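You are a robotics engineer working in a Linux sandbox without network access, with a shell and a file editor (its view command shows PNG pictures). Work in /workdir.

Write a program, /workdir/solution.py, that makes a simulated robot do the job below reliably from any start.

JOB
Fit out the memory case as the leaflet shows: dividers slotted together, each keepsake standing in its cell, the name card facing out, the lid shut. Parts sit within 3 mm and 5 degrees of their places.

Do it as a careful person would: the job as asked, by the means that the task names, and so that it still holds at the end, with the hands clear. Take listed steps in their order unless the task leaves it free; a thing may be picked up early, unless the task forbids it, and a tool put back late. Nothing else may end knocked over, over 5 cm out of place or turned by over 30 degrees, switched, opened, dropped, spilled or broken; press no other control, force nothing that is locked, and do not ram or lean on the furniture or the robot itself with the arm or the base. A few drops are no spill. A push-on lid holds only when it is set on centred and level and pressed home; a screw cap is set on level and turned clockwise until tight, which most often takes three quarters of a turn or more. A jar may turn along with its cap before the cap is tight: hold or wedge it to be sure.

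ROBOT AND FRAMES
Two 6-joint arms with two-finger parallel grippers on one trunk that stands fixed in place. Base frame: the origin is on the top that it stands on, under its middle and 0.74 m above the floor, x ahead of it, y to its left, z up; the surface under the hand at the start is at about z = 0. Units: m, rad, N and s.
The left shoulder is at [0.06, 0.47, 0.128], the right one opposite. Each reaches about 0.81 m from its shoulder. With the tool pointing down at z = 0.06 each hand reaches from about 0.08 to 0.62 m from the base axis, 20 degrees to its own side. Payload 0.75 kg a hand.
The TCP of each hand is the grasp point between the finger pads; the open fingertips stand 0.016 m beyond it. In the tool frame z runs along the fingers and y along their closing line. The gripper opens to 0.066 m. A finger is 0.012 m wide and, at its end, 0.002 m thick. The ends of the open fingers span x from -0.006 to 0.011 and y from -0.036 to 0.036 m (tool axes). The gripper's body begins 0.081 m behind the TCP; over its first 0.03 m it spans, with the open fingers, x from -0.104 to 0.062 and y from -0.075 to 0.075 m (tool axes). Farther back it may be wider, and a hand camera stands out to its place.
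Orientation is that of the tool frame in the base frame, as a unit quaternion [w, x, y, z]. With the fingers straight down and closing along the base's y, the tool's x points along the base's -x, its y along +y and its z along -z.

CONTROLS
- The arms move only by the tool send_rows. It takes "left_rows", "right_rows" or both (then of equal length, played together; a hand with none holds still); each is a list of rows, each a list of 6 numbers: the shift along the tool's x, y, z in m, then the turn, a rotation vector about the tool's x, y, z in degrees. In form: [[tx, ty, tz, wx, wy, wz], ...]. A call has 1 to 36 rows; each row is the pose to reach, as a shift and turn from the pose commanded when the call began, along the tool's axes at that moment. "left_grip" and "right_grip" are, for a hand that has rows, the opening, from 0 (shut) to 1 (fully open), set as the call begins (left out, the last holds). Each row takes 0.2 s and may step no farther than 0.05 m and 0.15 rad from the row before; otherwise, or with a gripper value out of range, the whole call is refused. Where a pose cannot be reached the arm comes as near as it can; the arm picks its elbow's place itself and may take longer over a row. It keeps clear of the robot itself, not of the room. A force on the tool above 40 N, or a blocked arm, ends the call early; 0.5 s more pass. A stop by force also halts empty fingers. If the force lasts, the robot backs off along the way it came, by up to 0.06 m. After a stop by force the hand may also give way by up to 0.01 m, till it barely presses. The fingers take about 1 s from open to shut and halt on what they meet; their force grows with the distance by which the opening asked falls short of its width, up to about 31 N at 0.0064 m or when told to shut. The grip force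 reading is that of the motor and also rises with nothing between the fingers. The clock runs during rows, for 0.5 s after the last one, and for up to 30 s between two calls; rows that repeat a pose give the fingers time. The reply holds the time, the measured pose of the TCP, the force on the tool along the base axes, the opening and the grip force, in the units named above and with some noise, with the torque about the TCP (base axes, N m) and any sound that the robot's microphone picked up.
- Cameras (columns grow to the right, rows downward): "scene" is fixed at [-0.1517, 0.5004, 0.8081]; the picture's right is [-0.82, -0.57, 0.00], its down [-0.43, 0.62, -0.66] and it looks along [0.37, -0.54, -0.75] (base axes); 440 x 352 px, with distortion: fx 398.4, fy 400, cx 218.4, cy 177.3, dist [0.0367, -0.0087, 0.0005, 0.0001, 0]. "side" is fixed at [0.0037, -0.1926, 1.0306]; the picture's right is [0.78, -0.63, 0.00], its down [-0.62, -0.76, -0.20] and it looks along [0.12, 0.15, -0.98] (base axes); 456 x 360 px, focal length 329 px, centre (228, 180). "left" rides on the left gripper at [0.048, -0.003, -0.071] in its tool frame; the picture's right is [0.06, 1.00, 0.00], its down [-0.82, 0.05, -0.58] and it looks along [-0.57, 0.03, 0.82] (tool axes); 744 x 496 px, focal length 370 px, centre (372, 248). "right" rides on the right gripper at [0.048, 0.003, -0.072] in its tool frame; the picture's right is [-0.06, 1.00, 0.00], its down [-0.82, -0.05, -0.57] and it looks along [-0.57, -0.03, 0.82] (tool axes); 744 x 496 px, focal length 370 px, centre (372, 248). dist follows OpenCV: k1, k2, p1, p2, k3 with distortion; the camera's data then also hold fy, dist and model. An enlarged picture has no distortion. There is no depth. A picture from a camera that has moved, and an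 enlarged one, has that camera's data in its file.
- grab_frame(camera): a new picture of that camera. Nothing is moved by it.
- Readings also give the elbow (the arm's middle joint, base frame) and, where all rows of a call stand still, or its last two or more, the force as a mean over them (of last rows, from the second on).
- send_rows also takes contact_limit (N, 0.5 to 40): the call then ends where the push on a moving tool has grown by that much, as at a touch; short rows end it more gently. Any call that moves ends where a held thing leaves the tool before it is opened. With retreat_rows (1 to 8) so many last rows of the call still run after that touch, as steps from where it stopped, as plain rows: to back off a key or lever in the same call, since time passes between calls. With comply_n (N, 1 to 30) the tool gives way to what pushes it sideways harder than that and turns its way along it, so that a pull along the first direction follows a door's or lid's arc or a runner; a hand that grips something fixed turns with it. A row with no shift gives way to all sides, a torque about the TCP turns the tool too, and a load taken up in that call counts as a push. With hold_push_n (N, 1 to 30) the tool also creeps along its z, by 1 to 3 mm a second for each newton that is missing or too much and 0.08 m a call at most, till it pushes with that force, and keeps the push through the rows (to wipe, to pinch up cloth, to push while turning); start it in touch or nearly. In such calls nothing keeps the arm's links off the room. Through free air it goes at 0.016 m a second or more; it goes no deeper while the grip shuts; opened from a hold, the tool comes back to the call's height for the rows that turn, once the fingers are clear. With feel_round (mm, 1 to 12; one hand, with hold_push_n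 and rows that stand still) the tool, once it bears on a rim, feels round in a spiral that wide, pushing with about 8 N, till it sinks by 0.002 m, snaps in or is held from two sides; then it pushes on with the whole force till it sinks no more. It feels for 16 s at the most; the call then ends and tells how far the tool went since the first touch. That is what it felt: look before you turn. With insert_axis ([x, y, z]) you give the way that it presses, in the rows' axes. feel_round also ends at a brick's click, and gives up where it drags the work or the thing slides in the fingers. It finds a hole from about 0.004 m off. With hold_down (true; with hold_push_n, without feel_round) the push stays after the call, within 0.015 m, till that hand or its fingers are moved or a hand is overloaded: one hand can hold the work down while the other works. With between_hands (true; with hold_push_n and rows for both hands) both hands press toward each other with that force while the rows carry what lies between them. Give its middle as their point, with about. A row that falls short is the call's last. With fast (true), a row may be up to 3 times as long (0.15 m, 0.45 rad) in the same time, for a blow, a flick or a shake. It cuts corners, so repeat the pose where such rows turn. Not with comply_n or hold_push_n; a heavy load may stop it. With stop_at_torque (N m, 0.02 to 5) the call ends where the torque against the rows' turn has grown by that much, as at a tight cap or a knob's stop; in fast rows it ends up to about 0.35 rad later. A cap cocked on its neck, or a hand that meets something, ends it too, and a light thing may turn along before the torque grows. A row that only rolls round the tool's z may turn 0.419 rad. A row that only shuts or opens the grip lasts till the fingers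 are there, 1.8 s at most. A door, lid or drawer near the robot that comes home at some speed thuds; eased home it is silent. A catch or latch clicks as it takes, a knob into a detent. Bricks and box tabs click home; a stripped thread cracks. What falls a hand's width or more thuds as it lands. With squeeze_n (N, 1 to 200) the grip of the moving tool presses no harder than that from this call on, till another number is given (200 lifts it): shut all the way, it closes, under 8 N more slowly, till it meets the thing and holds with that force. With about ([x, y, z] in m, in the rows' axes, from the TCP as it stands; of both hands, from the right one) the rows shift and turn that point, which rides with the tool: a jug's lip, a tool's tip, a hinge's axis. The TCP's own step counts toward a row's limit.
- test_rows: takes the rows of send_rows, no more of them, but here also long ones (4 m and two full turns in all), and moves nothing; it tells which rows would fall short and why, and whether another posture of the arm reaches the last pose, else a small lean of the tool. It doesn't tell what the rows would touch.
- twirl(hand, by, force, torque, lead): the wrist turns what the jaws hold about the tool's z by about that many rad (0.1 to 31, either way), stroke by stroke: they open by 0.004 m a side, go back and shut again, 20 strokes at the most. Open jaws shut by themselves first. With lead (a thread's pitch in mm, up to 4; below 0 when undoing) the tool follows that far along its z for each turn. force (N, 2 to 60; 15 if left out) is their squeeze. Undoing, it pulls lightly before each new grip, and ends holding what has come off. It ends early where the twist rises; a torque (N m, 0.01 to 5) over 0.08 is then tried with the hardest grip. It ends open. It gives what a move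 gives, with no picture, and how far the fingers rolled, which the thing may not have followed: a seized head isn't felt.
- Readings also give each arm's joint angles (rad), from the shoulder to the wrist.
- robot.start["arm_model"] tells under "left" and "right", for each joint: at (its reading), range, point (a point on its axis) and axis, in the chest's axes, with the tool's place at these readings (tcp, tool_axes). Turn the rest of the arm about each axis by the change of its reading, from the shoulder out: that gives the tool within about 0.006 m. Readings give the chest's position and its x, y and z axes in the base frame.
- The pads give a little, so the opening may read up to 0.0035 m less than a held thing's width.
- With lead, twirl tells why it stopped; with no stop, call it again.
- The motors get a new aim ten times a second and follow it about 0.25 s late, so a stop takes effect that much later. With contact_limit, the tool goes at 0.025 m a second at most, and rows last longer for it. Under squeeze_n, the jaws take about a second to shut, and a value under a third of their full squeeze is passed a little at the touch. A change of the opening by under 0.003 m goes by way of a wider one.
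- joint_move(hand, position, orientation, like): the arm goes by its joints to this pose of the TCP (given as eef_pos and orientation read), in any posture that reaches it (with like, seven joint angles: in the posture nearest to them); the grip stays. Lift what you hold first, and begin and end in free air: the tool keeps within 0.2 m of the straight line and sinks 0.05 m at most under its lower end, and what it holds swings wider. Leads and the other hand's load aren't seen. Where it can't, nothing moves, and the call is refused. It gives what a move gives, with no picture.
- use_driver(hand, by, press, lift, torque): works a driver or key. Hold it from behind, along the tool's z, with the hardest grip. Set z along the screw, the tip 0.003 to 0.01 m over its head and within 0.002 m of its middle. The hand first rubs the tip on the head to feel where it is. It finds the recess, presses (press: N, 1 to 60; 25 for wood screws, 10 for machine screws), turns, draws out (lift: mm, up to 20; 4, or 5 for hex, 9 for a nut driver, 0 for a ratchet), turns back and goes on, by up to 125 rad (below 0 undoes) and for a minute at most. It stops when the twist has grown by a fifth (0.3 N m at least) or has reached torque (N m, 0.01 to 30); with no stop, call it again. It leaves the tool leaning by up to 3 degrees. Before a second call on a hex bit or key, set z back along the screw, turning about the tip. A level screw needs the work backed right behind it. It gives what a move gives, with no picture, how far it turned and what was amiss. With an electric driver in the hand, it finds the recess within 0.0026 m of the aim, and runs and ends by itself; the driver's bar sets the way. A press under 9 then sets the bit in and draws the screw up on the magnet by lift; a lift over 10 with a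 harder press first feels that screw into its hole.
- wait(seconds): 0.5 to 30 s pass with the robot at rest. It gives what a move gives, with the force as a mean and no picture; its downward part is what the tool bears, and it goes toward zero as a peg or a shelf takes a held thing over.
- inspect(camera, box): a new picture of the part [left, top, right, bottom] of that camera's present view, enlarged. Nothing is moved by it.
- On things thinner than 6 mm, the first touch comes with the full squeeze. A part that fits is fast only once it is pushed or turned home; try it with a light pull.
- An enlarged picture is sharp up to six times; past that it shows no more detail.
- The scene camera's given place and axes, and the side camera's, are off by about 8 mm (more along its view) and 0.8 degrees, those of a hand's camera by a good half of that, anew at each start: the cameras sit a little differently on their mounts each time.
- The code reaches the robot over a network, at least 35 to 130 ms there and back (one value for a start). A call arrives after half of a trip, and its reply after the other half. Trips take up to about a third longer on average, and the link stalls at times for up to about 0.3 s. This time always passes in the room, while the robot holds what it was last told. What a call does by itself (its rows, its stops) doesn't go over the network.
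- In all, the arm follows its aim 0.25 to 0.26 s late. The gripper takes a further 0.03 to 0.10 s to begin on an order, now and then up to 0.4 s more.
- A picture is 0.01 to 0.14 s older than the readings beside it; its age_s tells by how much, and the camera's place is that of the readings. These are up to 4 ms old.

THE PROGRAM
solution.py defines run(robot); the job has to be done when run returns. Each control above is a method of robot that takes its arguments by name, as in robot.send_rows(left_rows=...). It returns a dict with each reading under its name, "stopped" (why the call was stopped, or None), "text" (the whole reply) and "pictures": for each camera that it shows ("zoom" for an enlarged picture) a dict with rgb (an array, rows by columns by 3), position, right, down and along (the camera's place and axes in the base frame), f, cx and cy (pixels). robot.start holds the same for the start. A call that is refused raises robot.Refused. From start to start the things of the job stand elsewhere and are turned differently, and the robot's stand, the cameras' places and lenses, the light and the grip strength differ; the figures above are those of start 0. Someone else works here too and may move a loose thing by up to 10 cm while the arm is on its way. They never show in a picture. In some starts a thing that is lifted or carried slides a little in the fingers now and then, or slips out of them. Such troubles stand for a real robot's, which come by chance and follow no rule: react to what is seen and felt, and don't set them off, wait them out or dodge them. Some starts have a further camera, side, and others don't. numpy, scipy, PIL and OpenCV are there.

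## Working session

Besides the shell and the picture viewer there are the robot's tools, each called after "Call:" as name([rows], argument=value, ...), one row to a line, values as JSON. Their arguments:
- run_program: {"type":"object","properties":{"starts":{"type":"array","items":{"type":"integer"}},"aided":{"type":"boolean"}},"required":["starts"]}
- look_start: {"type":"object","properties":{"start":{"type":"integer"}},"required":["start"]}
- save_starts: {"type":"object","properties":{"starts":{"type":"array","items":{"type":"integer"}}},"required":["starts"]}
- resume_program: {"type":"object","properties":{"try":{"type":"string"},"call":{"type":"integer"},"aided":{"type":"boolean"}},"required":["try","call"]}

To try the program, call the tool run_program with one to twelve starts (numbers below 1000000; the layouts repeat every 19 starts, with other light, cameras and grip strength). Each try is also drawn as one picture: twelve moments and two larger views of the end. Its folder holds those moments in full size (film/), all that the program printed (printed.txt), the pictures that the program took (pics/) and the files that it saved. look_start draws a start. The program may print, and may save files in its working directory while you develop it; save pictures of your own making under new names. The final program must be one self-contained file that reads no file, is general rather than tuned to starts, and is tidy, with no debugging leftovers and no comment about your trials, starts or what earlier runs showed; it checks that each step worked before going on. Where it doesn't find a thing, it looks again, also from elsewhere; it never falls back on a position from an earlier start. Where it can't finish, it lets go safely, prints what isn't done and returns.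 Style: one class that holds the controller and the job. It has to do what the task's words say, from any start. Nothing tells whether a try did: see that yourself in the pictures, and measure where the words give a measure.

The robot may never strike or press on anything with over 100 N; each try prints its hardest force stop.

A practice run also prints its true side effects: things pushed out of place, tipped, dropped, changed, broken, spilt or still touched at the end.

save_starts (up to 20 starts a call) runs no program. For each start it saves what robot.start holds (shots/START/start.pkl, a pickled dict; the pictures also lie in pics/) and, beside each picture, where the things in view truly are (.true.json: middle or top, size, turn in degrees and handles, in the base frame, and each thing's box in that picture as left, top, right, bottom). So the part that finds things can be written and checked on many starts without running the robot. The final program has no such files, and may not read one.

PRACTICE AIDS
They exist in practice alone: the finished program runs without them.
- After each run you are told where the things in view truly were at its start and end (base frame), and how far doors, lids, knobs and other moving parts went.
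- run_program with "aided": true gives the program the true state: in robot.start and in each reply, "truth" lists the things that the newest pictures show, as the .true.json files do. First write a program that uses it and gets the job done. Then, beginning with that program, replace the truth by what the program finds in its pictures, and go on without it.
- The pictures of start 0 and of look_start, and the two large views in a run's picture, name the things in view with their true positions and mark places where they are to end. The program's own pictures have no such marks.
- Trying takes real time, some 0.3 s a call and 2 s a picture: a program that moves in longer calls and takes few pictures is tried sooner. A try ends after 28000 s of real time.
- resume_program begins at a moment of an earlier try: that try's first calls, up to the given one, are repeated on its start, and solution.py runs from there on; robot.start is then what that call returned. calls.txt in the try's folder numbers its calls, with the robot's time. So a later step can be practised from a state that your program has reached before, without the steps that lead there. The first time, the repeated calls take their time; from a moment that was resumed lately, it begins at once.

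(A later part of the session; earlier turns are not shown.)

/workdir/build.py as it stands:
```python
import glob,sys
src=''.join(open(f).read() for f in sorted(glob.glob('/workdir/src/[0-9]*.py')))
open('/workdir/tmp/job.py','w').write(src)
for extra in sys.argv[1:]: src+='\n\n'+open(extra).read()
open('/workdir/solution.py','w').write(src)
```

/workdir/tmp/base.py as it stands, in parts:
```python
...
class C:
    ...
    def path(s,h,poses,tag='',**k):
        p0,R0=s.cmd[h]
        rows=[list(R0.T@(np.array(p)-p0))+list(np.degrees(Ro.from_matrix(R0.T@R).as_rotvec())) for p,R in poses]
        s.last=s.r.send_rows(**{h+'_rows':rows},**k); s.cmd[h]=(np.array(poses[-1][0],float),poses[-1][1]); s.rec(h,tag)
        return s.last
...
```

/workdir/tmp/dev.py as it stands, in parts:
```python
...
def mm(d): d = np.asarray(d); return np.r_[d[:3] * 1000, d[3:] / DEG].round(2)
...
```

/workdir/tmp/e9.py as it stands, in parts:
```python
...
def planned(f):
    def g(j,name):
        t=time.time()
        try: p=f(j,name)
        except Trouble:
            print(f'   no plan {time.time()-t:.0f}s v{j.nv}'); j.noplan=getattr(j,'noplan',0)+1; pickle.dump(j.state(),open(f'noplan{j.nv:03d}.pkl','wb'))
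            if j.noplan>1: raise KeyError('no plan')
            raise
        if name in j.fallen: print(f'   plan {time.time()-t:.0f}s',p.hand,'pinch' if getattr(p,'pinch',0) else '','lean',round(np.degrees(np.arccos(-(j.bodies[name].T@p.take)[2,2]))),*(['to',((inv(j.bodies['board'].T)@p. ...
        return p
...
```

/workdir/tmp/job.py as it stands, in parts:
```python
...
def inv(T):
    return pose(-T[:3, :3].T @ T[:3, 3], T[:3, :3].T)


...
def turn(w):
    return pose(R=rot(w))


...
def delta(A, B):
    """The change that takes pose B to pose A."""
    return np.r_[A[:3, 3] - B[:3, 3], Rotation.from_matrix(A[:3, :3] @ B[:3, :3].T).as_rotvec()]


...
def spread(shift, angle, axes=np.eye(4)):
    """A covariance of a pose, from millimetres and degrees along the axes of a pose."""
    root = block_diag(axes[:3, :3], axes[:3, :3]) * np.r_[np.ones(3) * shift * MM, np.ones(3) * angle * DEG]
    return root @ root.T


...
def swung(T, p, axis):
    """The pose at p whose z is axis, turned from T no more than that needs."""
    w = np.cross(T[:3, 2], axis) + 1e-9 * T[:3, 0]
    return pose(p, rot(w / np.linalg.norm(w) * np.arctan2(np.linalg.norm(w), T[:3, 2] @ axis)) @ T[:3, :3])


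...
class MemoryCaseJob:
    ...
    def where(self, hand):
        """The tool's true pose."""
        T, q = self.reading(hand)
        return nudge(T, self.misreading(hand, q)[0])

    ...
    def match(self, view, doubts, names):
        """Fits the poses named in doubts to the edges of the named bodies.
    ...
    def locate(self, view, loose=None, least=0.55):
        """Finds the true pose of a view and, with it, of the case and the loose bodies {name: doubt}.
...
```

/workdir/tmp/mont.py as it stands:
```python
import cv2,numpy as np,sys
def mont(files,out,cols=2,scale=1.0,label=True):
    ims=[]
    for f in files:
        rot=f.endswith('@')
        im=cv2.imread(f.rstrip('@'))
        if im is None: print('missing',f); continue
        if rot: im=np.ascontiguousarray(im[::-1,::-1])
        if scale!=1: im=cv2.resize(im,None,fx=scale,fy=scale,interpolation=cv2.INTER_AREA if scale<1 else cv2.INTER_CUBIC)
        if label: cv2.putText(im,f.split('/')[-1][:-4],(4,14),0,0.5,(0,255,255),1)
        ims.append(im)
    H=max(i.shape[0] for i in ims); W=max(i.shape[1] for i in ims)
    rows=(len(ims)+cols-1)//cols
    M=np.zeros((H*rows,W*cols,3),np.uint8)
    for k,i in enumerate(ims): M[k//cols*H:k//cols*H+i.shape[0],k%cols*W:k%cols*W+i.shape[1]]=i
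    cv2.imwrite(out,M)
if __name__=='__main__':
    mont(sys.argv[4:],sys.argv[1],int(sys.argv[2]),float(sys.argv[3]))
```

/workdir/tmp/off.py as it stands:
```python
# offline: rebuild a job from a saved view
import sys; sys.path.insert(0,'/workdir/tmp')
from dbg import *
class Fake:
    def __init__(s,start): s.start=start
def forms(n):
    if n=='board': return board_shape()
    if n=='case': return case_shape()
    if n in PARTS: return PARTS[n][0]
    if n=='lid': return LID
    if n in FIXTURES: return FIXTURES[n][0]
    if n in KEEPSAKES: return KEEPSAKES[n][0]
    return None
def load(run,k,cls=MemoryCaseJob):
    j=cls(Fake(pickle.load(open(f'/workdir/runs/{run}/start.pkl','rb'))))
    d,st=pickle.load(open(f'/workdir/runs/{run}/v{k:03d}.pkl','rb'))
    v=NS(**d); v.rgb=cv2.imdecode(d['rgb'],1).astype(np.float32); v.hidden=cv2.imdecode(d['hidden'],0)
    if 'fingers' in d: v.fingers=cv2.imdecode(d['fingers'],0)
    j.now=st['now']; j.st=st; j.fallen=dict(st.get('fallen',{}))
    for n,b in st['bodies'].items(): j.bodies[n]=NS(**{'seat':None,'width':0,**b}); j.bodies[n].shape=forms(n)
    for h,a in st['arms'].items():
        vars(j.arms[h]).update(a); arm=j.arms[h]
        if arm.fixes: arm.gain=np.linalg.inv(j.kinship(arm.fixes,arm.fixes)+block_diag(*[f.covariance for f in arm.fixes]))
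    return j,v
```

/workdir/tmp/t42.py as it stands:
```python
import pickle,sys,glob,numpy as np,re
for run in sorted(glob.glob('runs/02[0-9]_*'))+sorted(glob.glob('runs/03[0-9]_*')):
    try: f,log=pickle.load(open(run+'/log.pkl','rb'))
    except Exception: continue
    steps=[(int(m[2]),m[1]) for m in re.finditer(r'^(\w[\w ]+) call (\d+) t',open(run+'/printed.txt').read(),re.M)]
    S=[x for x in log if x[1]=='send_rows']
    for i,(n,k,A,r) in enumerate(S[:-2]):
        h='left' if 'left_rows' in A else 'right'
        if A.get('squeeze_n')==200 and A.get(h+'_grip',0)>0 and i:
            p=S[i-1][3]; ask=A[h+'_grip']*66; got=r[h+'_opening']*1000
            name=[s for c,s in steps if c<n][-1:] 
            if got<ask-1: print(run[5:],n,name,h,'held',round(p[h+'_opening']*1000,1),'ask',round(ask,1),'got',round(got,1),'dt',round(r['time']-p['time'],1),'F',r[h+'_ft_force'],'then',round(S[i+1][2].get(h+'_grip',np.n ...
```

```bash
cd /workdir; sed -n '/^lighthouse/,/^reel/p' runs/027_start5021/printed.txt | cut -c1-170; echo; sed -n '/^lighthouse/,/v75/p' runs/027_start5016/printed.txt | cut -c1-170; python3 tmp/t42.py | tail -4
```

```text
lighthouse call 158 t 232.9
   sight v58 moved 0.4 off 429.4 ([0.2, 0.2, 0.0], 'tilt', 0) 
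   sight v59 moved 0.0 off 429.4 ([0.2, 0.2, 0.0], 'tilt', 0) 
   grasp right 20.5 of 20.8 13.0 [-0.03  0.01  0.1  -0.18  0.17 -0.31] pitch 0 call 169
   put [ 0.   0.1 -0.6] tilt 3 20.5 [-4.9, -9.3, 5.6] call 181
   sight v61 moved 1.4 off 1.3 ([0.7, 0.8, 0.0], 'tilt', 0) 
sand jar call 185 t 267.5
   sight v62 moved 1.5 off 133.5 ([-0.0, -0.2, 0.0], 'tilt', 0) 
   sight v63 moved 0.0 off 133.7 ([-0.1, -0.2, 0.0], 'tilt', 0) 
   grasp right 25.9 of 26.4 15.9 [-0.13 -0.8   0.15  0.    0.04  0.19] pitch 0 call 195
   DROP sand jar [-0.16  7.8  40.85] call 198
Mishap: the sand jar slipped out of the fingers.
   spot v66 right  [('sand jar', True, 'me [54. 12. 27.] tilt 0 | true [54. 12. 27.] tilt 0 yaw -157.0')] 3s
   plan 19s right  lean 10 to [51. -0. 11.] tilt 0
   sight v67 moved 0.8 off 12.0 me [54. 11. 27.] tilt 0 | true [54. 12. 27.] tilt 0 yaw -157.0 
   sight v68 moved 0.1 off 11.9 me [54. 11. 27.] tilt 0 | true [54. 12. 27.] tilt 0 yaw -157.0 
   grasp right 27.7 of 26.4 11.7 [-0.11 -0.28 -1.23 -0.03 -0.1  -0.21] pitch 10 call 215
   put [ 0.8  0.5 -0.4] tilt 10 25.9 [-2.1, -4.2, 2.0] call 225
   sight v70 moved 2.0 off 1.9 me [52.  2. 27.] tilt 0 | true [52.  2. 27.] tilt 0 yaw -153.0 
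   plan 10s right  lean 0 to [51. -0. 11.] tilt 0
   sight v71 moved 0.1 off 2.0 me [52.  2. 27.] tilt 0 | true [52.  2. 27.] tilt 0 yaw -153.0 
   sight v72 moved 0.1 off 1.9 me [52.  2. 27.] tilt 0 | true [52.  2. 27.] tilt 0 yaw -153.0 
   grasp right 25.9 of 26.4 16.3 [-0.13  0.05 -0.15 -0.08  0.01  0.11] pitch 0 call 241
   put [ 0.4  0.2 -0.2] tilt 0 25.9 [-1.2, -0.7, 6.0] call 250
   sight v74 moved 0.6 off 0.4 me [52. -0. 27.] tilt 0 | true [51.  1. 27.] tilt 0 yaw -153.0 
shell call 254 t 386.2
   sight v75 moved 0.2 off 91.3 ([-0.1, -0.1, 0.0], 'tilt', 0) 
   sight v76 moved 0.1 off 91.2 ([-0.2, -0.1, 0.0], 'tilt', 0) 
   grasp right 33.5 of 34.6 12.8 [ 0.44  0.46  0.71 -0.02 -0.07 -0.1 ] pitch 0 call 263
   DROP shell [-1.03  7.05 42.72] call 266
Mishap: the shell slipped out of the fingers.
   spot v79 right  [('shell', True, 'me [ 51. -62.  22.] tilt 0 | true [ 51. -62.  22.] tilt 0 yaw -64.0')] 2s
   plan 11s right  lean 10 to [ 51. -72.  11.] tilt 0
   sight v80 moved 0.7 off 9.7 me [ 51. -62.  22.] tilt 0 | true [ 51. -62.  22.] tilt 0 yaw -64.0 
   sight v81 moved 0.1 off 9.8 me [ 51. -62.  22.] tilt 0 | true [ 51. -62.  22.] tilt 0 yaw -64.0 
   grasp right 32.8 of 34.6 12.2 [ 0.19  0.04 -0.47 -0.08 -0.09 -0.07] pitch 10 call 280
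   put [-0.4 -0.2  0.9] tilt 11 32.8 [0.3, 0.5, 8.3] call 286
   sight v83 moved 0.8 off 1.0 me [ 51. -71.  22.] tilt 0 | true [ 52. -71.  22.] tilt 0 yaw -63.0 
compass call 290 t 451.0
   sight v84 moved 0.1 off 315.5 ([0.0, -0.2, 0.0], 'tilt', 0) 
   sight v85 moved 0.3 off 315.5 ([0.3, -0.4, 0.0], 'tilt', 0) 
   grasp right 33.1 of 34.6 12.3 [-0.61  0.56  0.54  0.2   0.13  0.  ] pitch 0 call 300
   DROP compass [ 1.38 12.2  34.83] call 303
Mishap: the compass slipped out of the fingers.
   spot v88 right  [('compass', True, 'me [-1. 85. 18.] tilt 0 | true [-1. 85. 18.] tilt 0 yaw 135.0')] 2s
   plan 11s left  lean 20 to [-1. 72. 11.] tilt 0
   sight v89 moved 0.4 off 12.6 me [-1. 85. 18.] tilt 0 | true [-1. 85. 18.] tilt 0 yaw 135.0 
   sight v90 moved 0.1 off 12.5 me [-1. 85. 18.] tilt 0 | true [-1. 85. 18.] tilt 0 yaw 135.0 
   grasp left 32.8 of 34.6 14.7 [-0.72 -2.11  3.48 -0.64 -0.14 -0.25] pitch 20 call 323
Mishap: the compass slipped out of the fingers.
   spot v93 left  [('compass', False, 'me [-1. 83. 29.] tilt None | true [ 7. 89. 18.] tilt 0 yaw 141.0')] 6s
   spot v94 left  [('compass', True, 'me [ 87. 266.  54.] tilt 113 | true [ 7. 89. 18.] tilt 0 yaw 141.0')] 3s
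   plan 3s left  lean 56 to [145.  50.  10.] tilt 15
   spot v95 left  [('compass', False, 'me [-1. 83. 29.] tilt None | true [ 7. 89. 18.] tilt 0 yaw 141.0')] 3s
   spot v98 left  [('compass', True, 'me [ 6. 89. 18.] tilt 0 | true [ 7. 89. 18.] tilt 0 yaw 141.0')] 5s
   sight v98 moved inf off 17.4 me [ 6. 89. 18.] tilt 0 | true [ 7. 89. 18.] tilt 0 yaw 141.0 
   no plan 29s v98
   sight v99 moved 0.5 off 17.7 me [ 7. 89. 18.] tilt 0 | true [ 7. 89. 18.] tilt 0 yaw 141.0 
   sight v100 moved 0.2 off 17.5 me [ 7. 89. 18.] tilt 0 | true [ 7. 89. 18.] tilt 0 yaw 141.0 
   drag left [ -8. -19.  -0.] call 339
   sight v101 moved 5.3 off 4.6 me [ 3. 70. 18.] tilt 0 | true [ 3. 70. 18.] tilt 0 yaw 141.0 
   plan 13s left  lean 0 to [-0. 73. 11.] tilt 0
   sight v102 moved 0.3 off 4.9 me [ 3. 69. 18.] tilt 0 | true [ 3. 70. 18.] tilt 0 yaw 141.0 
   sight v103 moved 0.0 off 4.9 me [ 3. 69. 18.] tilt 0 | true [ 3. 70. 18.] tilt 0 yaw 141.0 
   grasp left 33.5 of 34.6 12.6 [ 0.47  0.56 -0.73  0.26 -0.04 -0.19] pitch 0 call 359
   put [ 0.7  0.6 -0.4] tilt 0 33.5 [2.0, -4.0, 7.6] call 368
   sight v105 moved 0.6 off 0.6 me [-0. 72. 18.] tilt 0 | true [-1. 73. 18.] tilt 0 yaw 141.0 
pebble call 372 t 650.9
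   sight v106 moved 1.8 off 387.6 ([-0.4, -0.3, 0.0], 'tilt', 0) 
   sight v107 moved 0.1 off 387.5 ([-0.4, -0.3, 0.0], 'tilt', 0) 
   grasp right 34.6 of 35.4 12.8 [-0.07  0.53  1.1   0.17  0.02  0.01] pitch 0 call 382
   put [-0.3  0.3 -0.8] tilt 1 34.6 [0.8, 2.8, 6.8] call 393
   sight v109 moved 0.8 off 0.8 ([0.3, 0.5, 0.0], 'tilt', 0) 
buoy call 397 t 684.7
   sight v110 moved 0.3 off 379.4 ([-0.2, -0.0, 0.0], 'tilt', 0) 
   sight v111 moved 0.2 off 379.2 ([0.0, -0.2, 0.0], 'tilt', 0) 
   grasp right 29.5 of 31.0 12.6 [ 0.44  0.21  0.31  0.16 -0.18 -0.13] pitch 0 call 406
   DROP buoy [-2.55  6.09 31.03] call 409
Mishap: the buoy slipped out of the fingers.
   spot v114 right  [('buoy', True, 'me [ -2. -66.  26.] tilt 0 | true [ -2. -66.  26.] tilt 0 yaw 45.0')] 2s
   plan 13s right  lean 0 to [ -1. -71.  11.] tilt 0
   sight v115 moved 0.0 off 5.6 me [ -2. -66.  26.] tilt 0 | true [ -2. -66.  26.] tilt 0 yaw 45.0 
   sight v116 moved 0.1 off 5.6 me [ -2. -66.  26.] tilt 0 | true [ -2. -66.  26.] tilt 0 yaw 45.0 
   grasp right 29.5 of 31.0 15.9 [ 1.18 -0.65  1.18  0.03 -0.08 -0.19] pitch 0 call 426
   put [-0.5 -0.7  0. ] tilt 0 29.5 [-0.2, 0.0, 7.5] call 435
   sight v118 moved 2.1 off 1.0 me [ -1. -73.  26.] tilt 0 | true [ -2. -73.  26.] tilt 0 yaw 45.0 
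reel call 439 t 756.3

lighthouse call 192 t 287.6
   sight v67 moved 0.9 off 270.7 ([-0.1, 0.3, -0.1], 'tilt', 16) 
   sight v68 moved 0.1 off 270.6 ([-0.0, 0.2, -0.1], 'tilt', 16) 
   grasp right 21.3 of 20.8 15.3 [-0.31 -0.24 -0.74 -0.03  0.2   0.09] pitch 7 call 203
   DROP lighthouse [ 2.49  8.19 40.19] call 206
Mishap: the lighthouse slipped out of the fingers.
   spot v71 right  [('lighthouse', True, 'me [55. 81. 27.] tilt 0 | true [55. 81. 27.] tilt 0 yaw -49.0')] 2s
   plan 14s left  lean 0 to [51. 71. 11.] tilt 0
   sight v72 moved 0.6 off 10.1 me [54. 81. 27.] tilt 0 | true [55. 81. 27.] tilt 0 yaw -49.0 
   sight v73 moved 0.1 off 10.1 me [54. 81. 27.] tilt 0 | true [55. 81. 27.] tilt 0 yaw -49.0 
   grasp left 20.6 of 20.8 14.9 [-0.76 -1.17  1.4  -0.09 -0.09 -0.08] pitch 0 call 224
   put [-1.3 -0.8 -0.1] tilt 1 20.6 [0.6, -1.1, 6.3] call 242
   sight v75 moved 1.2 off 2.9 me [50. 71. 27.] tilt 0 | true [50. 71. 27.] tilt 0 yaw -48.0 
026_start68 301 ['compass'] right held 33.3 ask 40.6 got 38.4 dt 1.0 F [1.4, 3.6, 6.4] then 36.2 38.7 0.1 35.7 0.1
026_start68 322 ['compass'] right held 33.6 ask 40.6 got 39.0 dt 1.0 F [-0.5, 0.2, 8.0] then 36.8 39.0 0.0 36.9 0.1
026_start72 283 ['shell'] left held 33.4 ask 39.1 got 34.3 dt 5.6 F [-3.4, 9.4, 3.1] then 32.1 33.7 7.1 33.8 6.6
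026_start75 336 ['reel'] right held 26.1 ask 38.2 got 36.2 dt 1.0 F [-0.3, 0.3, 8.8] then 34.0 32.9 0.1 33.7 0.1
```

```bash
cd /workdir && sed -i 's/np.arccos(-(j.bodies\[name\].T@p.take)\[2,2\])/np.arccos(min(1,-(j.bodies[name].T@p.take)[2,2]))/g' tmp/e9.py && cat tmp/ev.py; ls runs/026_start57 | grep -v '^v[0-9]' ; for r in runs/026_*; do echo $r; grep -c grasp $r/printed.txt; grep -i "mishap\|NOT SEEN\|ended early\|heard\|sound" $r/printed.txt | head -5; done
```

```text
# end errors from the aided truth in log.pkl: usage ev.py runs...
import pickle,sys,numpy as np,re
CELL={'model lighthouse':(52,72),'little sand jar':(52,0),'sea urchin shell':(52,-72),'pocket compass':(0,72),'beach pebble':(0,0),'model buoy':(0,-72),'kite string reel':(-52,72),'larch cone':(-52,0),'green-topped film tub':(-52,-72),'glazed lid':(0,0),'seaside name card':(-85.7,0)}
for run in sys.argv[1:]:
    f,log=pickle.load(open(f'{run}/log.pkl','rb')); last={}
    for n,k,a,r in log:
        for t in r.get('truth',[]): last[t['name']]=t
    if 'memory case' not in last: continue
    c=np.array(last['memory case']['centre'][:2])*1000+[2.7,0]
    e={n:np.linalg.norm(np.array(last[n]['centre'][:2])*1000-c-CELL[n]) for n in CELL if n in last}
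    txt=open(f'{run}/printed.txt').read()
    print(run.split('/')[-1],' '.join(f'{v:.1f}'+(f"/t{last[n]['tilt']}" if last[n]['tilt'] else '') for n,v in e.items()),'lidz',last['glazed lid']['centre'][2],'| grasps',txt.count('grasp '),'mishaps',len(re.findall('Mishap|Trying',txt)))
calls.txt
film
film.png
log.pkl
pics
printed.txt
solution.py
start.pkl
runs/026_start57
21
      NOT SEEN [ 83. 152.] located True v 33
      NOT SEEN [ 90. 154.] located True v 34
Mishap: the far long divider is not seen in the hand.
      NOT SEEN [  2. 141.] located True v 38
runs/026_start63
17
runs/026_start68
18
runs/026_start69
15
runs/026_start72
9
Mishap: no hand can take the shell to its cell.
Mishap: no hand can take the shell to its cell.
Mishap: no hand can take the shell to its cell.
Mishap: no hand can take the shell to its cell.
Mishap: no hand can take the shell to its cell.
runs/026_start75
17
```

```bash
cd /workdir && sed -n '1,/^near long/p' runs/026_start57/printed.txt | cut -c1-200; python3 tmp/ev.py runs/026_*; python3 tmp/mont.py tmp/m.png 2 1 runs/026_start57/v032.jpg runs/026_start57/v033.jpg runs/026_start57/v034.jpg runs/026_start57/v038.jpg
```

```text
   spot v3 left  [('lid', ([-0.4, -0.1, 0.7], 'tilt', 0)), ('shell', ([-0.5, -0.2, 0.0], 'tilt', 0)), ('pebble', ([0.6, -0.5, 0.7], 'tilt', 17))]
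   spot v4 right  [('lighthouse', ([0.0, 0.2, -0.2], 'tilt', 16)), ('sand jar', ([-0.2, 0.3, 0.0], 'tilt', 0)), ('larch cone', ([0.6, 0.2, 0.0], 'tilt', 0))]
   spot v7 left  [('film tub', ([-0.2, 0.0, 0.0], 'tilt', 0))]
   spot v8 left  []
   spot v9 left  []
   spot v10 right  [('compass', ([-0.5, -0.1, 0.0], 'tilt', 0)), ('reel', ([-0.4, -0.2, 0.0], 'tilt', 0))]
   spot v11 right  [('buoy', ([0.2, 0.2, 0.0], 'tilt', 0))]
far long divider call 17 t 49.0
   sight v12 moved 0.2 [74. 74.] tilt 0 off 266.6  
   sight v13 moved 0.4 [74. 74.] tilt 0 off 267.0  
   grasp left 3.2 of 4.0 21.5 [-0.18 -0.35  0.82 -0.12 -0.14 -0.23] pitch 0 call 25
      change [-1.   0.4  0.1  0.1 -0.1  0. ]       [[0.4, 2.8, 38.0], [-1.6, 2.7, 43.2]] [136. 142.] c 30 v 15
      change [ 0.1  0.5  0.1 -4.  -0.2  0.4]       [[0.2, -0.4, 31.9], [-0.5, -0.8, 19.2]] [140. 152.] c 34 v 17
      change [-0.5 -0.7 -1.6 -0.4  0.   0. ]       [[0.1, -0.5, 17.6], [0.1, -0.5, 16.7]] [118. 144.] c 41 v 19
      change [-1.3 -1.8  1.2 -0.6 -0.   0. ]       [[-0.4, -1.7, 3.2], [-1.2, -1.7, 1.2]] [ 97. 106.] c 44 v 21
      change [-1.1  2.3  2.8 -0.3 -0.1 -0.1]       [[-2.6, 2.0, 2.6], [-2.3, 2.0, 1.9]] [114. 129.] c 47 v 23
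      change [-1.3  1.1  1.1 -0.9 -0.1 -0.1]       [[-4.5, 0.9, 4.0], [-3.0, 0.9, 2.5]] [107. 131.] c 50 v 25
      change [-1.2 -1.9  0.2  1.5 -0.2  0. ]       [[-3.2, -1.2, 25.7], [-1.7, -1.3, 31.5]] [124. 151.] c 57 v 27
      change [-1.2 -3.3  0.8  3.2 -0.1  0. ]       [[-3.6, -3.0, 20.2], [-2.5, -3.3, 32.5]] [107. 147.] c 64 v 29
      change [-1.1 -1.8  1.5  4.  -0.1  0.1]       [[-4.6, -1.4, 18.7], [-3.4, -1.9, 33.8]] [ 98. 154.] c 71 v 31
      NOT SEEN [ 83. 152.] located True v 33
      NOT SEEN [ 90. 154.] located True v 34
Mishap: the far long divider is not seen in the hand.
   spot v37 left  [('far long divider', None)]
      NOT SEEN [  2. 141.] located True v 38
   sight v39 moved 0.5 [54. 65.] tilt 6 off 14.8  
   sight v40 moved 0.3 [55. 71.] tilt 6 off 15.0  
   grasp left 3.2 of 4.0 22.5 [ 0.69 -0.5  -0.24 -0.14 -0.13 -0.11] pitch 0 call 98
      change [-0.5  0.7  4.2 -1.6 -0.   0.4]       [[0.4, 0.8, 54.5], [-1.1, 0.8, 49.2]] [123. 134.] c 103 v 42
      change [-0.4  0.1  0.5 -2.2 -0.  -0.3]       [[-1.5, 0.0, 34.7], [0.1, -0.1, 27.3]] [124. 134.] c 110 v 44
      change [-0.4  0.5 -0.3  0.1  0.   0.2]       [[-0.4, 0.7, 16.5], [-1.0, 0.7, 16.9]] [109. 141.] c 117 v 46
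      change [-1.  -1.   1.5  0.  -0.  -0. ]       [[-1.8, -1.8, 1.0], [-1.7, -1.8, 1.0]] [113. 124.] c 120 v 48
       [[-0.1, -0.6, -0.6], [0.1, -0.6, -0.2]] [ 99. 106.] c 124 v 49
near long divider call 124 t 192.5
026_start57 0.3 0.3 1.2 1.2 0.7 1.7 1.0 1.2 0.7 0.3 1.0 lidz 0.059 | grasps 21 mishaps 1
026_start63 1.6 0.3 1.7 0.3 0.7 0.3 1.3 0.7 0.7 1.6 1.0 lidz 0.059 | grasps 17 mishaps 0
026_start68 1.0 1.6 1.0 1.0 1.0 0.7 0.7 1.6 0.3 1.6 1.4 lidz 0.059 | grasps 18 mishaps 0
026_start69 1.3 1.2 0.3 1.0 1.0 1.3 1.6 0.3 1.3 1.6 1.4 lidz 0.059 | grasps 15 mishaps 0
026_start72 1.6 1.6 24.0/t108 385.4 153.2 312.8 342.4 202.6 211.6 313.2 222.8 lidz 0.021 | grasps 9 mishaps 6
026_start75 0.3 1.0 0.7 0.7 1.2 0.7 0.3 1.3 1.6 1.6 1.4 lidz 0.059 | grasps 17 mishaps 0
```

View /workdir/tmp/m.png

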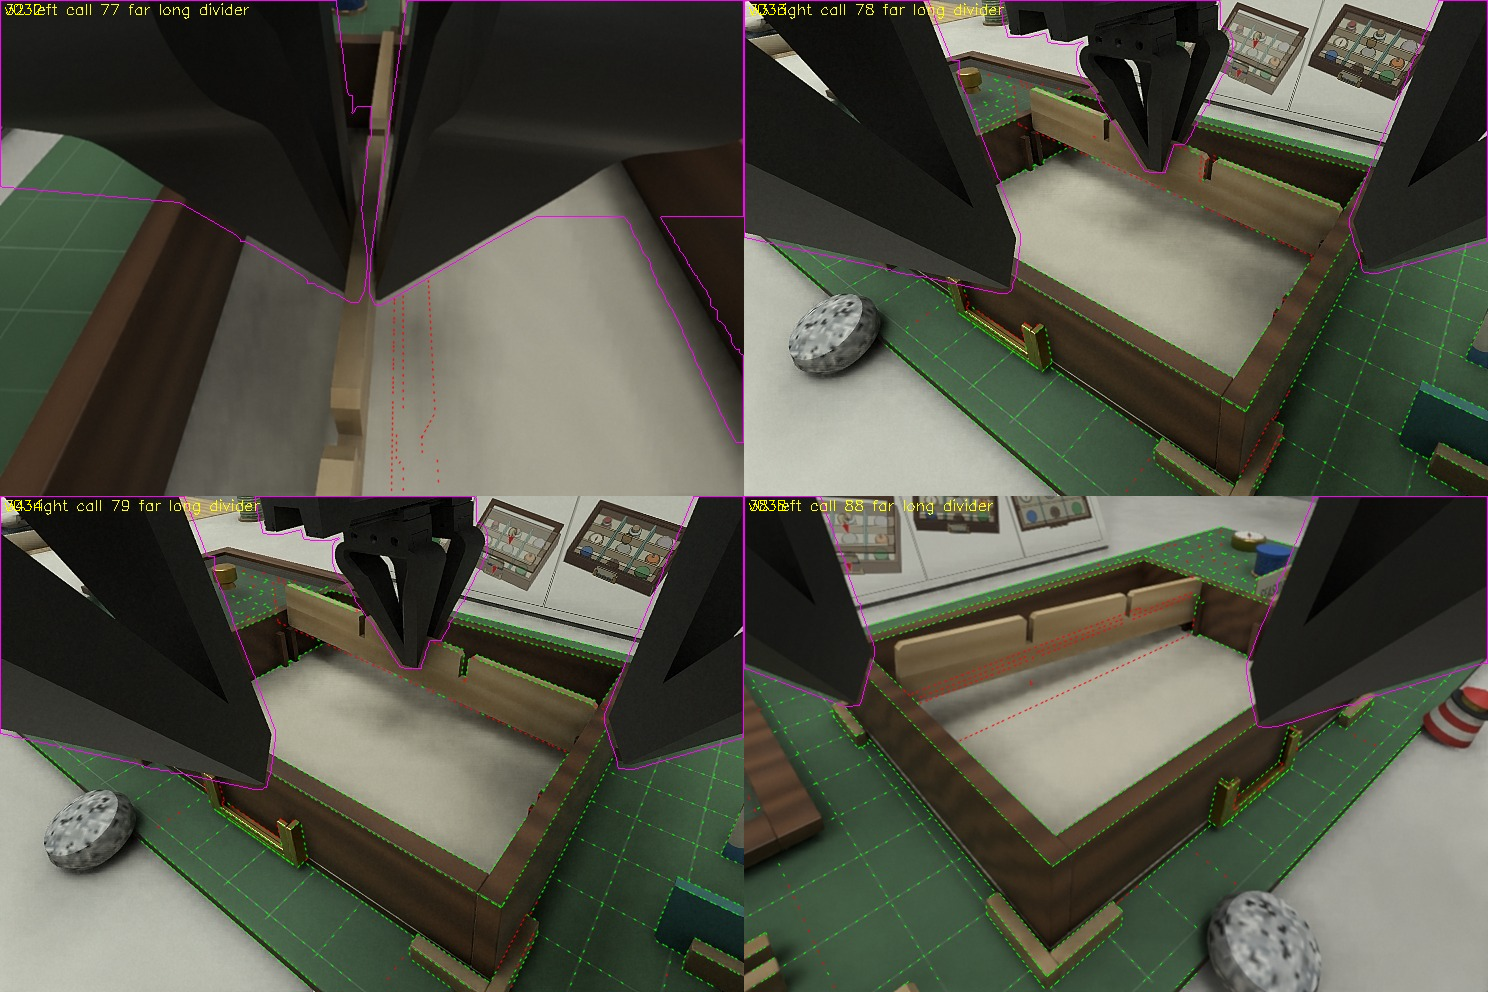

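```bash
cd /workdir && grep -n "def " src/40_vision.py; sed -n '/def match/,/def find_board/p' src/40_vision.py
```

```text
4:    def make_view(camera, picture):
16:    def project(view, P, T=None):
22:    def rays(view, uv):
26:    def read_at(image, uv, outside=0):
30:    def calibrate(self, hand, view):
53:            def misfit(change):
65:    def peak_shift(curve):
70:    def snap(self, camera, points=None):
84:    def hand_view(self, hand, picture):
95:    def finger_pixels(self, view, width):
105:    def robot_pixels(view):
115:    def cast(self, origin, rays, ignore=()):
136:    def edge_samples(self, view, names, spacing, ruled=True):
156:        def beside(offset):
159:        def keep(mask):
169:    def edge_evidence(self, view, S, reach):
188:    def edge_jacobian(self, view, S, names):
201:    def shift(self, view, name, d):
209:    def seated(self):
212:    def search(self, view, name, names, doubt):
237:    def match(self, view, doubts, names):
274:    def shows(support, share, count=6):
277:    def locate(self, view, loose=None, least=0.55):
306:    def case_play():
310:    def look(self, hand, loose=None, points=None):
315:    def add_body(self, name, form, T, sure=False, doubt=None):
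321:    def top_down(self, view, z):
328:    def place_pattern(layers, pattern, size, yaws):
341:    def find_board(self, views):
343:        def pattern(x, y):
352:    def spot_lid(self, view):
354:        def pattern(x, y):
371:    def on_lid(self, T):
    def match(self, view, doubts, names):
        """Fits the poses named in doubts to the edges of the named bodies.

        Returns for each fitted pose its change and covariance, and for each body how many edge
        samples were found and how many were looked for. A ruled line counts for a quarter.
        """
        steady = [name for name in names if name not in doubts or name == "case"]
        total = np.concatenate([self.search(view, name, steady if name == "camera" else [name], doubt)
                                for name, doubt in doubts.items()])
        prior = np.linalg.inv(block_diag(*doubts.values()))
        posterior, support = np.linalg.inv(prior), {name: np.zeros(2) for name in names}
        for width in (2.5, 1.5, 1.0):
            S = self.edge_samples(view, names, 6)
            if len(S.P) < 8:
                break
            J, d, row = self.edge_jacobian(view, S, doubts), np.zeros(len(total)), np.arange(len(S.P))
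            score, offset = self.edge_evidence(view, S, 7)
            _, group, count = np.unique(S.edge, return_inverse=True, return_counts=True)
            variance = 0.3 ** 2 + count[group] * (0.22 ** 2 + (0.1 * MM * view.f / S.depth) ** 2)
            for _ in range(6):
                fits = score / (1 + ((offset - (J @ d)[:, None]) / width) ** 2) ** 2
                best = fits.argmax(1)
                weighted = J.T * fits[row, best] / variance
                posterior = np.linalg.inv(weighted @ J + prior)
                d = posterior @ (weighted @ offset[row, best] - prior @ total)
            for i, name in enumerate(doubts):
                self.shift(view, name, d[6 * i:6 * i + 6])
            total += d
            S.found = (score[row, best] > 0.15) & (np.abs(offset[row, best] - J @ d) < 1.3)
            for name in names:
                own = (S.body == name) * np.where(S.ruled, 0.25, 1)
                support[name] = np.array([own @ S.found, own.sum()])
            view.samples = S
        return {name: (total[6 * i:6 * i + 6], posterior[6 * i:6 * i + 6, 6 * i:6 * i + 6])
                for i, name in enumerate(doubts)}, support

    @staticmethod
    def shows(support, share, count=6):
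        return support[0] > max(share * support[1], count)

    def locate(self, view, loose=None, least=0.55):
        """Finds the true pose of a view and, with it, of the case and the loose bodies {name: doubt}.

        What it shows about the arm is learnt. If too little of the board shows, the view keeps the
        pose that the arm gave it, and the result is False.
        """
        case, loose = self.bodies["case"], loose or {}
        names = [name for name, body in self.bodies.items() if body.sure or name in loose]
        before = {name: body.T for name, body in self.bodies.items()}, view.T, view.pivot
        for slack in (1, 4, 16):
            doubt = view.doubt * 2 * slack + spread(0.4, 0.1) * slack ** 2
            doubts = {"camera": doubt, "case": case.doubt + (slack - 1) / 3 * self.case_play(), **loose}
            fitted, view.support = self.match(view, doubts, names)
            if self.shows(sum(view.support[name] for name in names if name not in loose), least, 30):
                break
            view.T, view.pivot = before[1:]
            for name, T in before[0].items():
                self.bodies[name].T = T
        else:
            view.support = self.match(view, loose, list(loose))[1] if loose else {}
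            return False
        case.doubt = fitted["case"][1] + self.case_play() * 0.01
        change, posterior = fitted["camera"]
        covariance = np.linalg.inv(np.linalg.inv(posterior) - 0.98 * np.linalg.inv(doubt))
        error = delta(view.T @ inv(self.arms[view.camera].mount), view.read)
        self.learn(view.camera, view.q, error + covariance @ np.linalg.solve(doubt, 0.98 * change), covariance)
        return True

    @staticmethod
    def case_play():
        """The case lies flat, with a little play between its stops."""
        return np.diag([0.8 * MM, 0.8 * MM, 0.02 * MM, 1e-4, 1e-4, 0.4 * DEG]) ** 2

    def look(self, hand, loose=None, points=None):
        view = self.snap(hand, points)
        view.located = self.locate(view, loose)
        return view

    def add_body(self, name, form, T, sure=False, doubt=None):
        """sure bodies serve to locate the cameras. grasp is a body's pose in the hand, seat that in the case."""
        self.bodies[name] = NS(shape=form, T=T, sure=sure, doubt=doubt, grasp=None, width=0, seat=None)

    # ------------------------------------------------------------ finding the board and the lid

    def top_down(self, view, z):
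        """The view laid onto the level plane at z: the plane's points, their tones, and which of them show."""
        P = np.dstack([GROUND, np.full(GROUND.shape[:2], z)])
        uv, depth = self.project(view, P)
        return P, self.tones(self.read_at(view.rgb, uv)), (self.read_at(view.hidden, uv, 1) == 0) & (depth > 0.02)

    @staticmethod
    def place_pattern(layers, pattern, size, yaws):
        """The level pose at which a pattern, one map of weights for each top-down layer, scores best, and that score."""
        u, v = np.meshgrid(*[np.arange(-size, size + 1, CELL)] * 2, indexing="ij")
        best = None
        for yaw in yaws:
            weights = pattern(u * np.cos(yaw * DEG) + v * np.sin(yaw * DEG), v * np.cos(yaw * DEG) - u * np.sin(yaw * DEG))
            score = sum(cv2.filter2D(layer.astype(np.float32), -1, weight.astype(np.float32), borderType=cv2.BORDER_CONSTANT)
                        for layer, weight in zip(layers, weights))
            spot = np.unravel_index(score.argmax(), score.shape)
            if best is None or score[spot] > best[1]:
                best = at(*GROUND[spot] / MM, 0, yaw), score[spot]
        return best

    def find_board(self, views):
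```

```bash
cd /workdir && cat > tmp/t46.py <<'E'
# own-camera measurement of a held divider: drifting prior against anchored prior
import sys; sys.path.insert(0,'tmp')
from off import *
import re,glob
def flat(grasp):
    swap=turn([0,np.pi/2,0])
    return swung(grasp@swap,grasp[:3,3]*[1,0,1],np.array([0,np.sign(grasp[1,0]),0]))@inv(swap)
for run in sys.argv[1:]:
    txt=open(f'runs/{run}/printed.txt').read()
    for m in re.finditer(r'change .* v (\d+)',txt):
        k=int(m[1])-1
        j,v=load(run,k); hand=v.camera; name=j.arms[hand].held
        if not name or name=='name card': continue
        part=j.bodies[name]; w0=j.where(hand); v.located=j.locate(v); H=v.T@inv(j.arms[hand].mount)
        g=flat(part.grasp); out=[]
        for G in (part.grasp,g):
            part.T=H@G; f,s=j.match(v,{name:spread([1,.02,.02],[.02,.02,.7],part.T)},[name])
            out.append(f"{mm(delta(inv(g)@G,np.eye(4)))[[0,5]].round(1)} -> {mm(delta(inv(H@g)@part.T,np.eye(4)))[[0,5]].round(1)} {s[name].round()}")
        print(k,name[:10],v.located,'view-where',mm(delta(inv(j.where(hand)@g)@H@g,np.eye(4)))[[0,5]].round(1),'view-prior',mm(delta(inv(w0@g)@H@g,np.eye(4)))[[0,5]].round(1),' | '.join(out))
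E
export OMP_NUM_THREADS=1 OPENBLAS_NUM_THREADS=1; python3 build.py; python3 tmp/t46.py 026_start57 026_start72 026_start68
```

```text
14 far long d True view-where [-1.1 -0. ] view-prior [-0.7  0. ] [-0.   0.2] -> [0.  0.2] [ 67. 106.] | [0. 0.] -> [0.  0.2] [ 67. 102.]
16 far long d True view-where [-1.1 -0.1] view-prior [-1.  -0.2] [-1.   0.2] -> [0.2 0.8] [58. 83.] | [0. 0.] -> [0.2 0.8] [59. 85.]
18 far long d True view-where [-1.6 -0.1] view-prior [-1.4 -0.1] [-1.   0.6] -> [0.1 0.7] [36. 59.] | [0. 0.] -> [0.1 0.6] [43. 75.]
20 far long d True view-where [-1.4  0. ] view-prior [-1.8  0. ] [-1.4  0.6] -> [-1.4  0.6] [ 0. 54.] | [0. 0.] -> [-0.2  0.1] [14. 53.]
22 far long d True view-where [-1.1 -0.1] view-prior [-1.5 -0.1] [-2.8  0.7] -> [-2.8  0.7] [ 0. 73.] | [0. 0.] -> [-0.3  0.2] [14. 62.]
24 far long d True view-where [-1.1  0. ] view-prior [-1.3  0.1] [-3.9  0.6] -> [-4.1  0.4] [ 3. 84.] | [0. 0.] -> [-0.5  0.2] [12. 49.]
26 far long d True view-where [-1.2  0. ] view-prior [-1.8  0. ] [-5.2  0.5] -> [-5.2  0.5] [ 0. 78.] | [0. 0.] -> [-0.2 -0.3] [ 62. 103.]
28 far long d True view-where [-1.3 -0. ] view-prior [-1.3  0. ] [-6.4  0.5] -> [-6.4  0.5] [ 0. 31.] | [0. 0.] -> [-0.2 -0.6] [ 63. 107.]
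30 far long d True view-where [-1.1  0.1] view-prior [-1.4  0. ] [-7.6  0.5] -> [-7.6  0.5] [ 0. 70.] | [0. 0.] -> [-0.2 -0.9] [ 68. 114.]
41 far long d True view-where [-1.  -0.2] view-prior [-1.  -0.2] [-0.   0.1] -> [0.5 0.6] [ 66. 113.] | [0. 0.] -> [0.5 0.6] [ 63. 110.]
43 far long d True view-where [-1.1  0. ] view-prior [-1.1  0. ] [-0.5  0.5] -> [0.  0.2] [ 71. 111.] | [0. 0.] -> [0.  0.2] [ 70. 111.]
45 far long d True view-where [-1.5  0. ] view-prior [-1.7  0. ] [-1.   0.2] -> [0.1 0.3] [51. 91.] | [0. 0.] -> [0.1 0.3] [51. 92.]
47 far long d True view-where [-1. -0.] view-prior [-1.1  0. ] [-1.4  0.3] -> [-1.4  0.3] [ 0. 61.] | [0. 0.] -> [-0.2 -0. ] [11. 57.]
52 near long  True view-where [-1.  -0.1] view-prior [-1.  -0.1] [-0.1 -0. ] -> [0.1 0.2] [ 68. 113.] | [0. 0.] -> [0.1 0.2] [ 74. 102.]
54 near long  True view-where [-1.1 -0. ] view-prior [-1.1 -0. ] [-0.9  0.1] -> [0.1 0. ] [ 89. 115.] | [0. 0.] -> [0.1 0. ] [ 82. 105.]
56 near long  True view-where [-1.4 -0.1] view-prior [-1.3 -0.1] [-1. -0.] -> [0.  0.5] [67. 99.] | [0. 0.] -> [0.  0.6] [62. 82.]
58 near long  True view-where [-1.2 -0.2] view-prior [-1.3 -0.2] [-1.4  0.4] -> [0.1 0.5] [37. 75.] | [0. 0.] -> [0.2 0.4] [37. 74.]
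63 left short True view-where [ 0. -0.] view-prior [ 0.8 -0.1] [0.  0.1] -> [ 0.1 -0.2] [ 96. 121.] | [0. 0.] -> [ 0.1 -0.2] [ 97. 123.]
65 left short True view-where [ 0.3 -0. ] view-prior [0.4 0. ] [ 0.1 -0.2] -> [ 0.1 -0.3] [101. 123.] | [0. 0.] -> [ 0.1 -0.3] [101. 123.]
67 left short True view-where [0.4 0.1] view-prior [0.2 0.1] [ 0.4 -0.3] -> [ 0.3 -0.6] [ 89. 104.] | [0. 0.] -> [ 0.3 -0.5] [ 89. 103.]
69 left short True view-where [0. 0.] view-prior [0.4 0.1] [ 0.7 -0.5] -> [ 0.2 -0.4] [42. 64.] | [0. 0.] -> [ 0.2 -0.3] [43. 64.]
74 right shor True view-where [ 0.2 -0. ] view-prior [ 0.4 -0. ] [-0.  -0.3] -> [ 0.1 -0.3] [ 87. 124.] | [0. 0.] -> [ 0.1 -0.3] [ 93. 125.]
76 right shor True view-where [-0.1 -0. ] view-prior [-0.  -0.1] [ 0.3 -0.3] -> [ 0.1 -0.4] [ 99. 123.] | [0. 0.] -> [ 0.1 -0.4] [ 99. 123.]
78 right shor True view-where [ 0.2 -0. ] view-prior [0.1 0. ] [-0.  -0.4] -> [ 0.1 -0.1] [81. 83.] | [0. 0.] -> [ 0.1 -0.1] [82. 83.]
80 right shor True view-where [0.5 0. ] view-prior [0.4 0. ] [ 0.3 -0.1] -> [ 0.  -0.1] [56. 57.] | [0. 0.] -> [-0. -0.] [56. 57.]
16 far long d True view-where [-0.5 -0.1] view-prior [ 0.5 -0. ] [-0. -0.] -> [-0.1  0.2] [ 91. 113.] | [0. 0.] -> [-0.   0.3] [ 84. 112.]
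18 far long d True view-where [-0.6 -0. ] view-prior [-0.7 -0. ] [-0.6  0.2] -> [-0.1  0.1] [102. 103.] | [0. 0.] -> [-0.   0.1] [100. 102.]
20 far long d True view-where [-0.4 -0.1] view-prior [-0.5 -0.1] [-0.7  0. ] -> [-0.1  0.2] [106. 107.] | [0. 0.] -> [-0.   0.2] [106. 107.]
22 far long d True view-where [-0.4  0. ] view-prior [-0.5  0. ] [-0.5  0.1] -> [-0.1  0.2] [ 86. 105.] | [0. 0.] -> [-0.1  0.2] [ 88. 105.]
27 near long  True view-where [-0.5 -0. ] view-prior [-0.4  0. ] [-0.1 -0.2] -> [-0.1  0.1] [107. 110.] | [0. 0.] -> [-0.1  0.2] [106. 110.]
29 near long  True view-where [-0.6 -0. ] view-prior [-0.7 -0. ] [-0.6  0.1] -> [-0.1 -0.1] [105. 106.] | [0. 0.] -> [-0.1 -0. ] [104. 106.]
31 near long  True view-where [-0.5 -0. ] view-prior [-0.4  0. ] [-0.7 -0.1] -> [-0.1 -0. ] [111. 112.] | [0. 0.] -> [-0.1  0. ] [111. 112.]
33 near long  True view-where [-0.5 -0.1] view-prior [-0.6 -0.1] [-0.6 -0. ] -> [-0.1  0. ] [ 93. 111.] | [0. 0.] -> [-0.   0.1] [ 97. 111.]
38 left short True view-where [ 0.3 -0. ] view-prior [1. 0.] [-0.  -0.4] -> [-0.  -0.2] [100. 120.] | [0. 0.] -> [ 0.  -0.2] [100. 120.]
40 left short True view-where [0.3 0. ] view-prior [0.6 0.1] [ 0.3 -0.2] -> [ 0.  -0.3] [105. 125.] | [0. 0.] -> [ 0.  -0.3] [105. 125.]
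42 left short True view-where [-0.2 -0.1] view-prior [-0.2 -0.1] [ 0.3 -0.2] -> [ 0.1 -0.2] [67. 77.] | [0. 0.] -> [ 0.  -0.2] [70. 76.]
44 left short True view-where [ 0.3 -0.1] view-prior [ 0.4 -0.1] [-0.2 -0.4] -> [ 0.2 -0.4] [30. 48.] | [0. 0.] -> [ 0.1 -0.4] [27. 48.]
49 right shor True view-where [ 0.4 -0. ] view-prior [ 0.6 -0. ] [-0.  0.] -> [ 0.  -0.2] [ 94. 106.] | [0. 0.] -> [ 0.  -0.2] [ 95. 107.]
51 right shor True view-where [ 0. -0.] view-prior [ 0.4 -0.1] [ 0.4 -0.2] -> [ 0.1 -0.3] [102. 115.] | [0. 0.] -> [ 0.  -0.3] [102. 112.]
53 right shor True view-where [ 0.2 -0. ] view-prior [-0.1  0. ] [-0.  -0.3] -> [ 0.1 -0.1] [64. 69.] | [0. 0.] -> [ 0. -0.] [66. 67.]
55 right shor True view-where [0.4 0. ] view-prior [0.4 0. ] [ 0.4 -0.1] -> [ 0.  -0.2] [35. 42.] | [0. 0.] -> [ 0.  -0.2] [33. 42.]
13 far long d True view-where [-0.4 -0. ] view-prior [ 1.1 -0.1] [0.  0.2] -> [0.  0.2] [90. 94.] | [0. 0.] -> [-0.   0.2] [90. 94.]
15 far long d True view-where [-0.5  0. ] view-prior [-0.6 -0. ] [-0.3  0.1] -> [0.1 0.1] [86. 90.] | [0. 0.] -> [0.1 0.1] [86. 90.]
17 far long d True view-where [-0.6 -0.1] view-prior [-0.6 -0.1] [-0.4  0.1] -> [0.1 0.1] [87. 90.] | [0. 0.] -> [0.1 0.1] [87. 90.]
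19 far long d True view-where [-0.4 -0. ] view-prior [-0.3  0. ] [-0.5  0. ] -> [0.1 0.3] [57. 86.] | [0. 0.] -> [0.  0.3] [55. 85.]
24 near long  True view-where [-0.3 -0. ] view-prior [-0.3 -0. ] [ 0.  -0.3] -> [0.1 0.1] [92. 97.] | [0. 0.] -> [0.1 0.1] [92. 97.]
26 near long  True view-where [-0.4 -0.1] view-prior [-0.4 -0. ] [-0.2  0. ] -> [ 0.1 -0.1] [88. 93.] | [0. 0.] -> [ 0.1 -0.1] [88. 93.]
28 near long  True view-where [-0.3  0. ] view-prior [-0.3 -0. ] [-0.3 -0.1] -> [ 0. -0.] [96. 99.] | [0. 0.] -> [ 0. -0.] [96. 99.]
30 near long  True view-where [-0.4  0. ] view-prior [-0.4  0. ] [-0.3 -0. ] -> [ 0.1 -0.1] [ 65. 100.] | [0. 0.] -> [ 0.1 -0.1] [ 59. 100.]
35 left short True view-where [-0.1  0. ] view-prior [-0.1 -0. ] [ 0.  -0.1] -> [ 0.1 -0.2] [63. 63.] | [0. 0.] -> [ 0.1 -0.2] [67. 68.]
37 left short True view-where [ 0.3 -0. ] view-prior [ 0.1 -0. ] [-0.  -0.2] -> [ 0.  -0.2] [55. 55.] | [0. 0.] -> [ 0.  -0.2] [62. 66.]
39 left short True view-where [0. 0.] view-prior [0.3 0.1] [ 0.3 -0.2] -> [ 0.1 -0.2] [34. 34.] | [0. 0.] -> [ 0.  -0.1] [42. 42.]
41 left short True view-where [ 0.2 -0. ] view-prior [0.6 0. ] [ 0.4 -0. ] -> [ 0.1 -0.1] [39. 40.] | [0. 0.] -> [ 0.1 -0.1] [35. 38.]
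46 right shor True view-where [ 0. -0.] view-prior [0.2 0. ] [0.1 0. ] -> [ 0.2 -0.1] [49. 49.] | [0. 0.] -> [ 0.  -0.1] [66. 69.]
48 right shor True view-where [-0.2 -0. ] view-prior [-0.4 -0. ] [ 0.2 -0.1] -> [ 0.1 -0.2] [46. 46.] | [0. 0.] -> [ 0.  -0.2] [64. 68.]
50 right shor True view-where [-0.  0.] view-prior [0.  0.1] [-0.  -0.2] -> [ 0.2 -0.2] [27. 27.] | [0. 0.] -> [ 0.  -0.1] [45. 45.]
52 right shor True view-where [ 0. -0.] view-prior [-0.1  0. ] [ 0.1 -0.1] -> [ 0.2 -0.1] [24. 24.] | [0. 0.] -> [ 0.  -0.1] [41. 41.]
```

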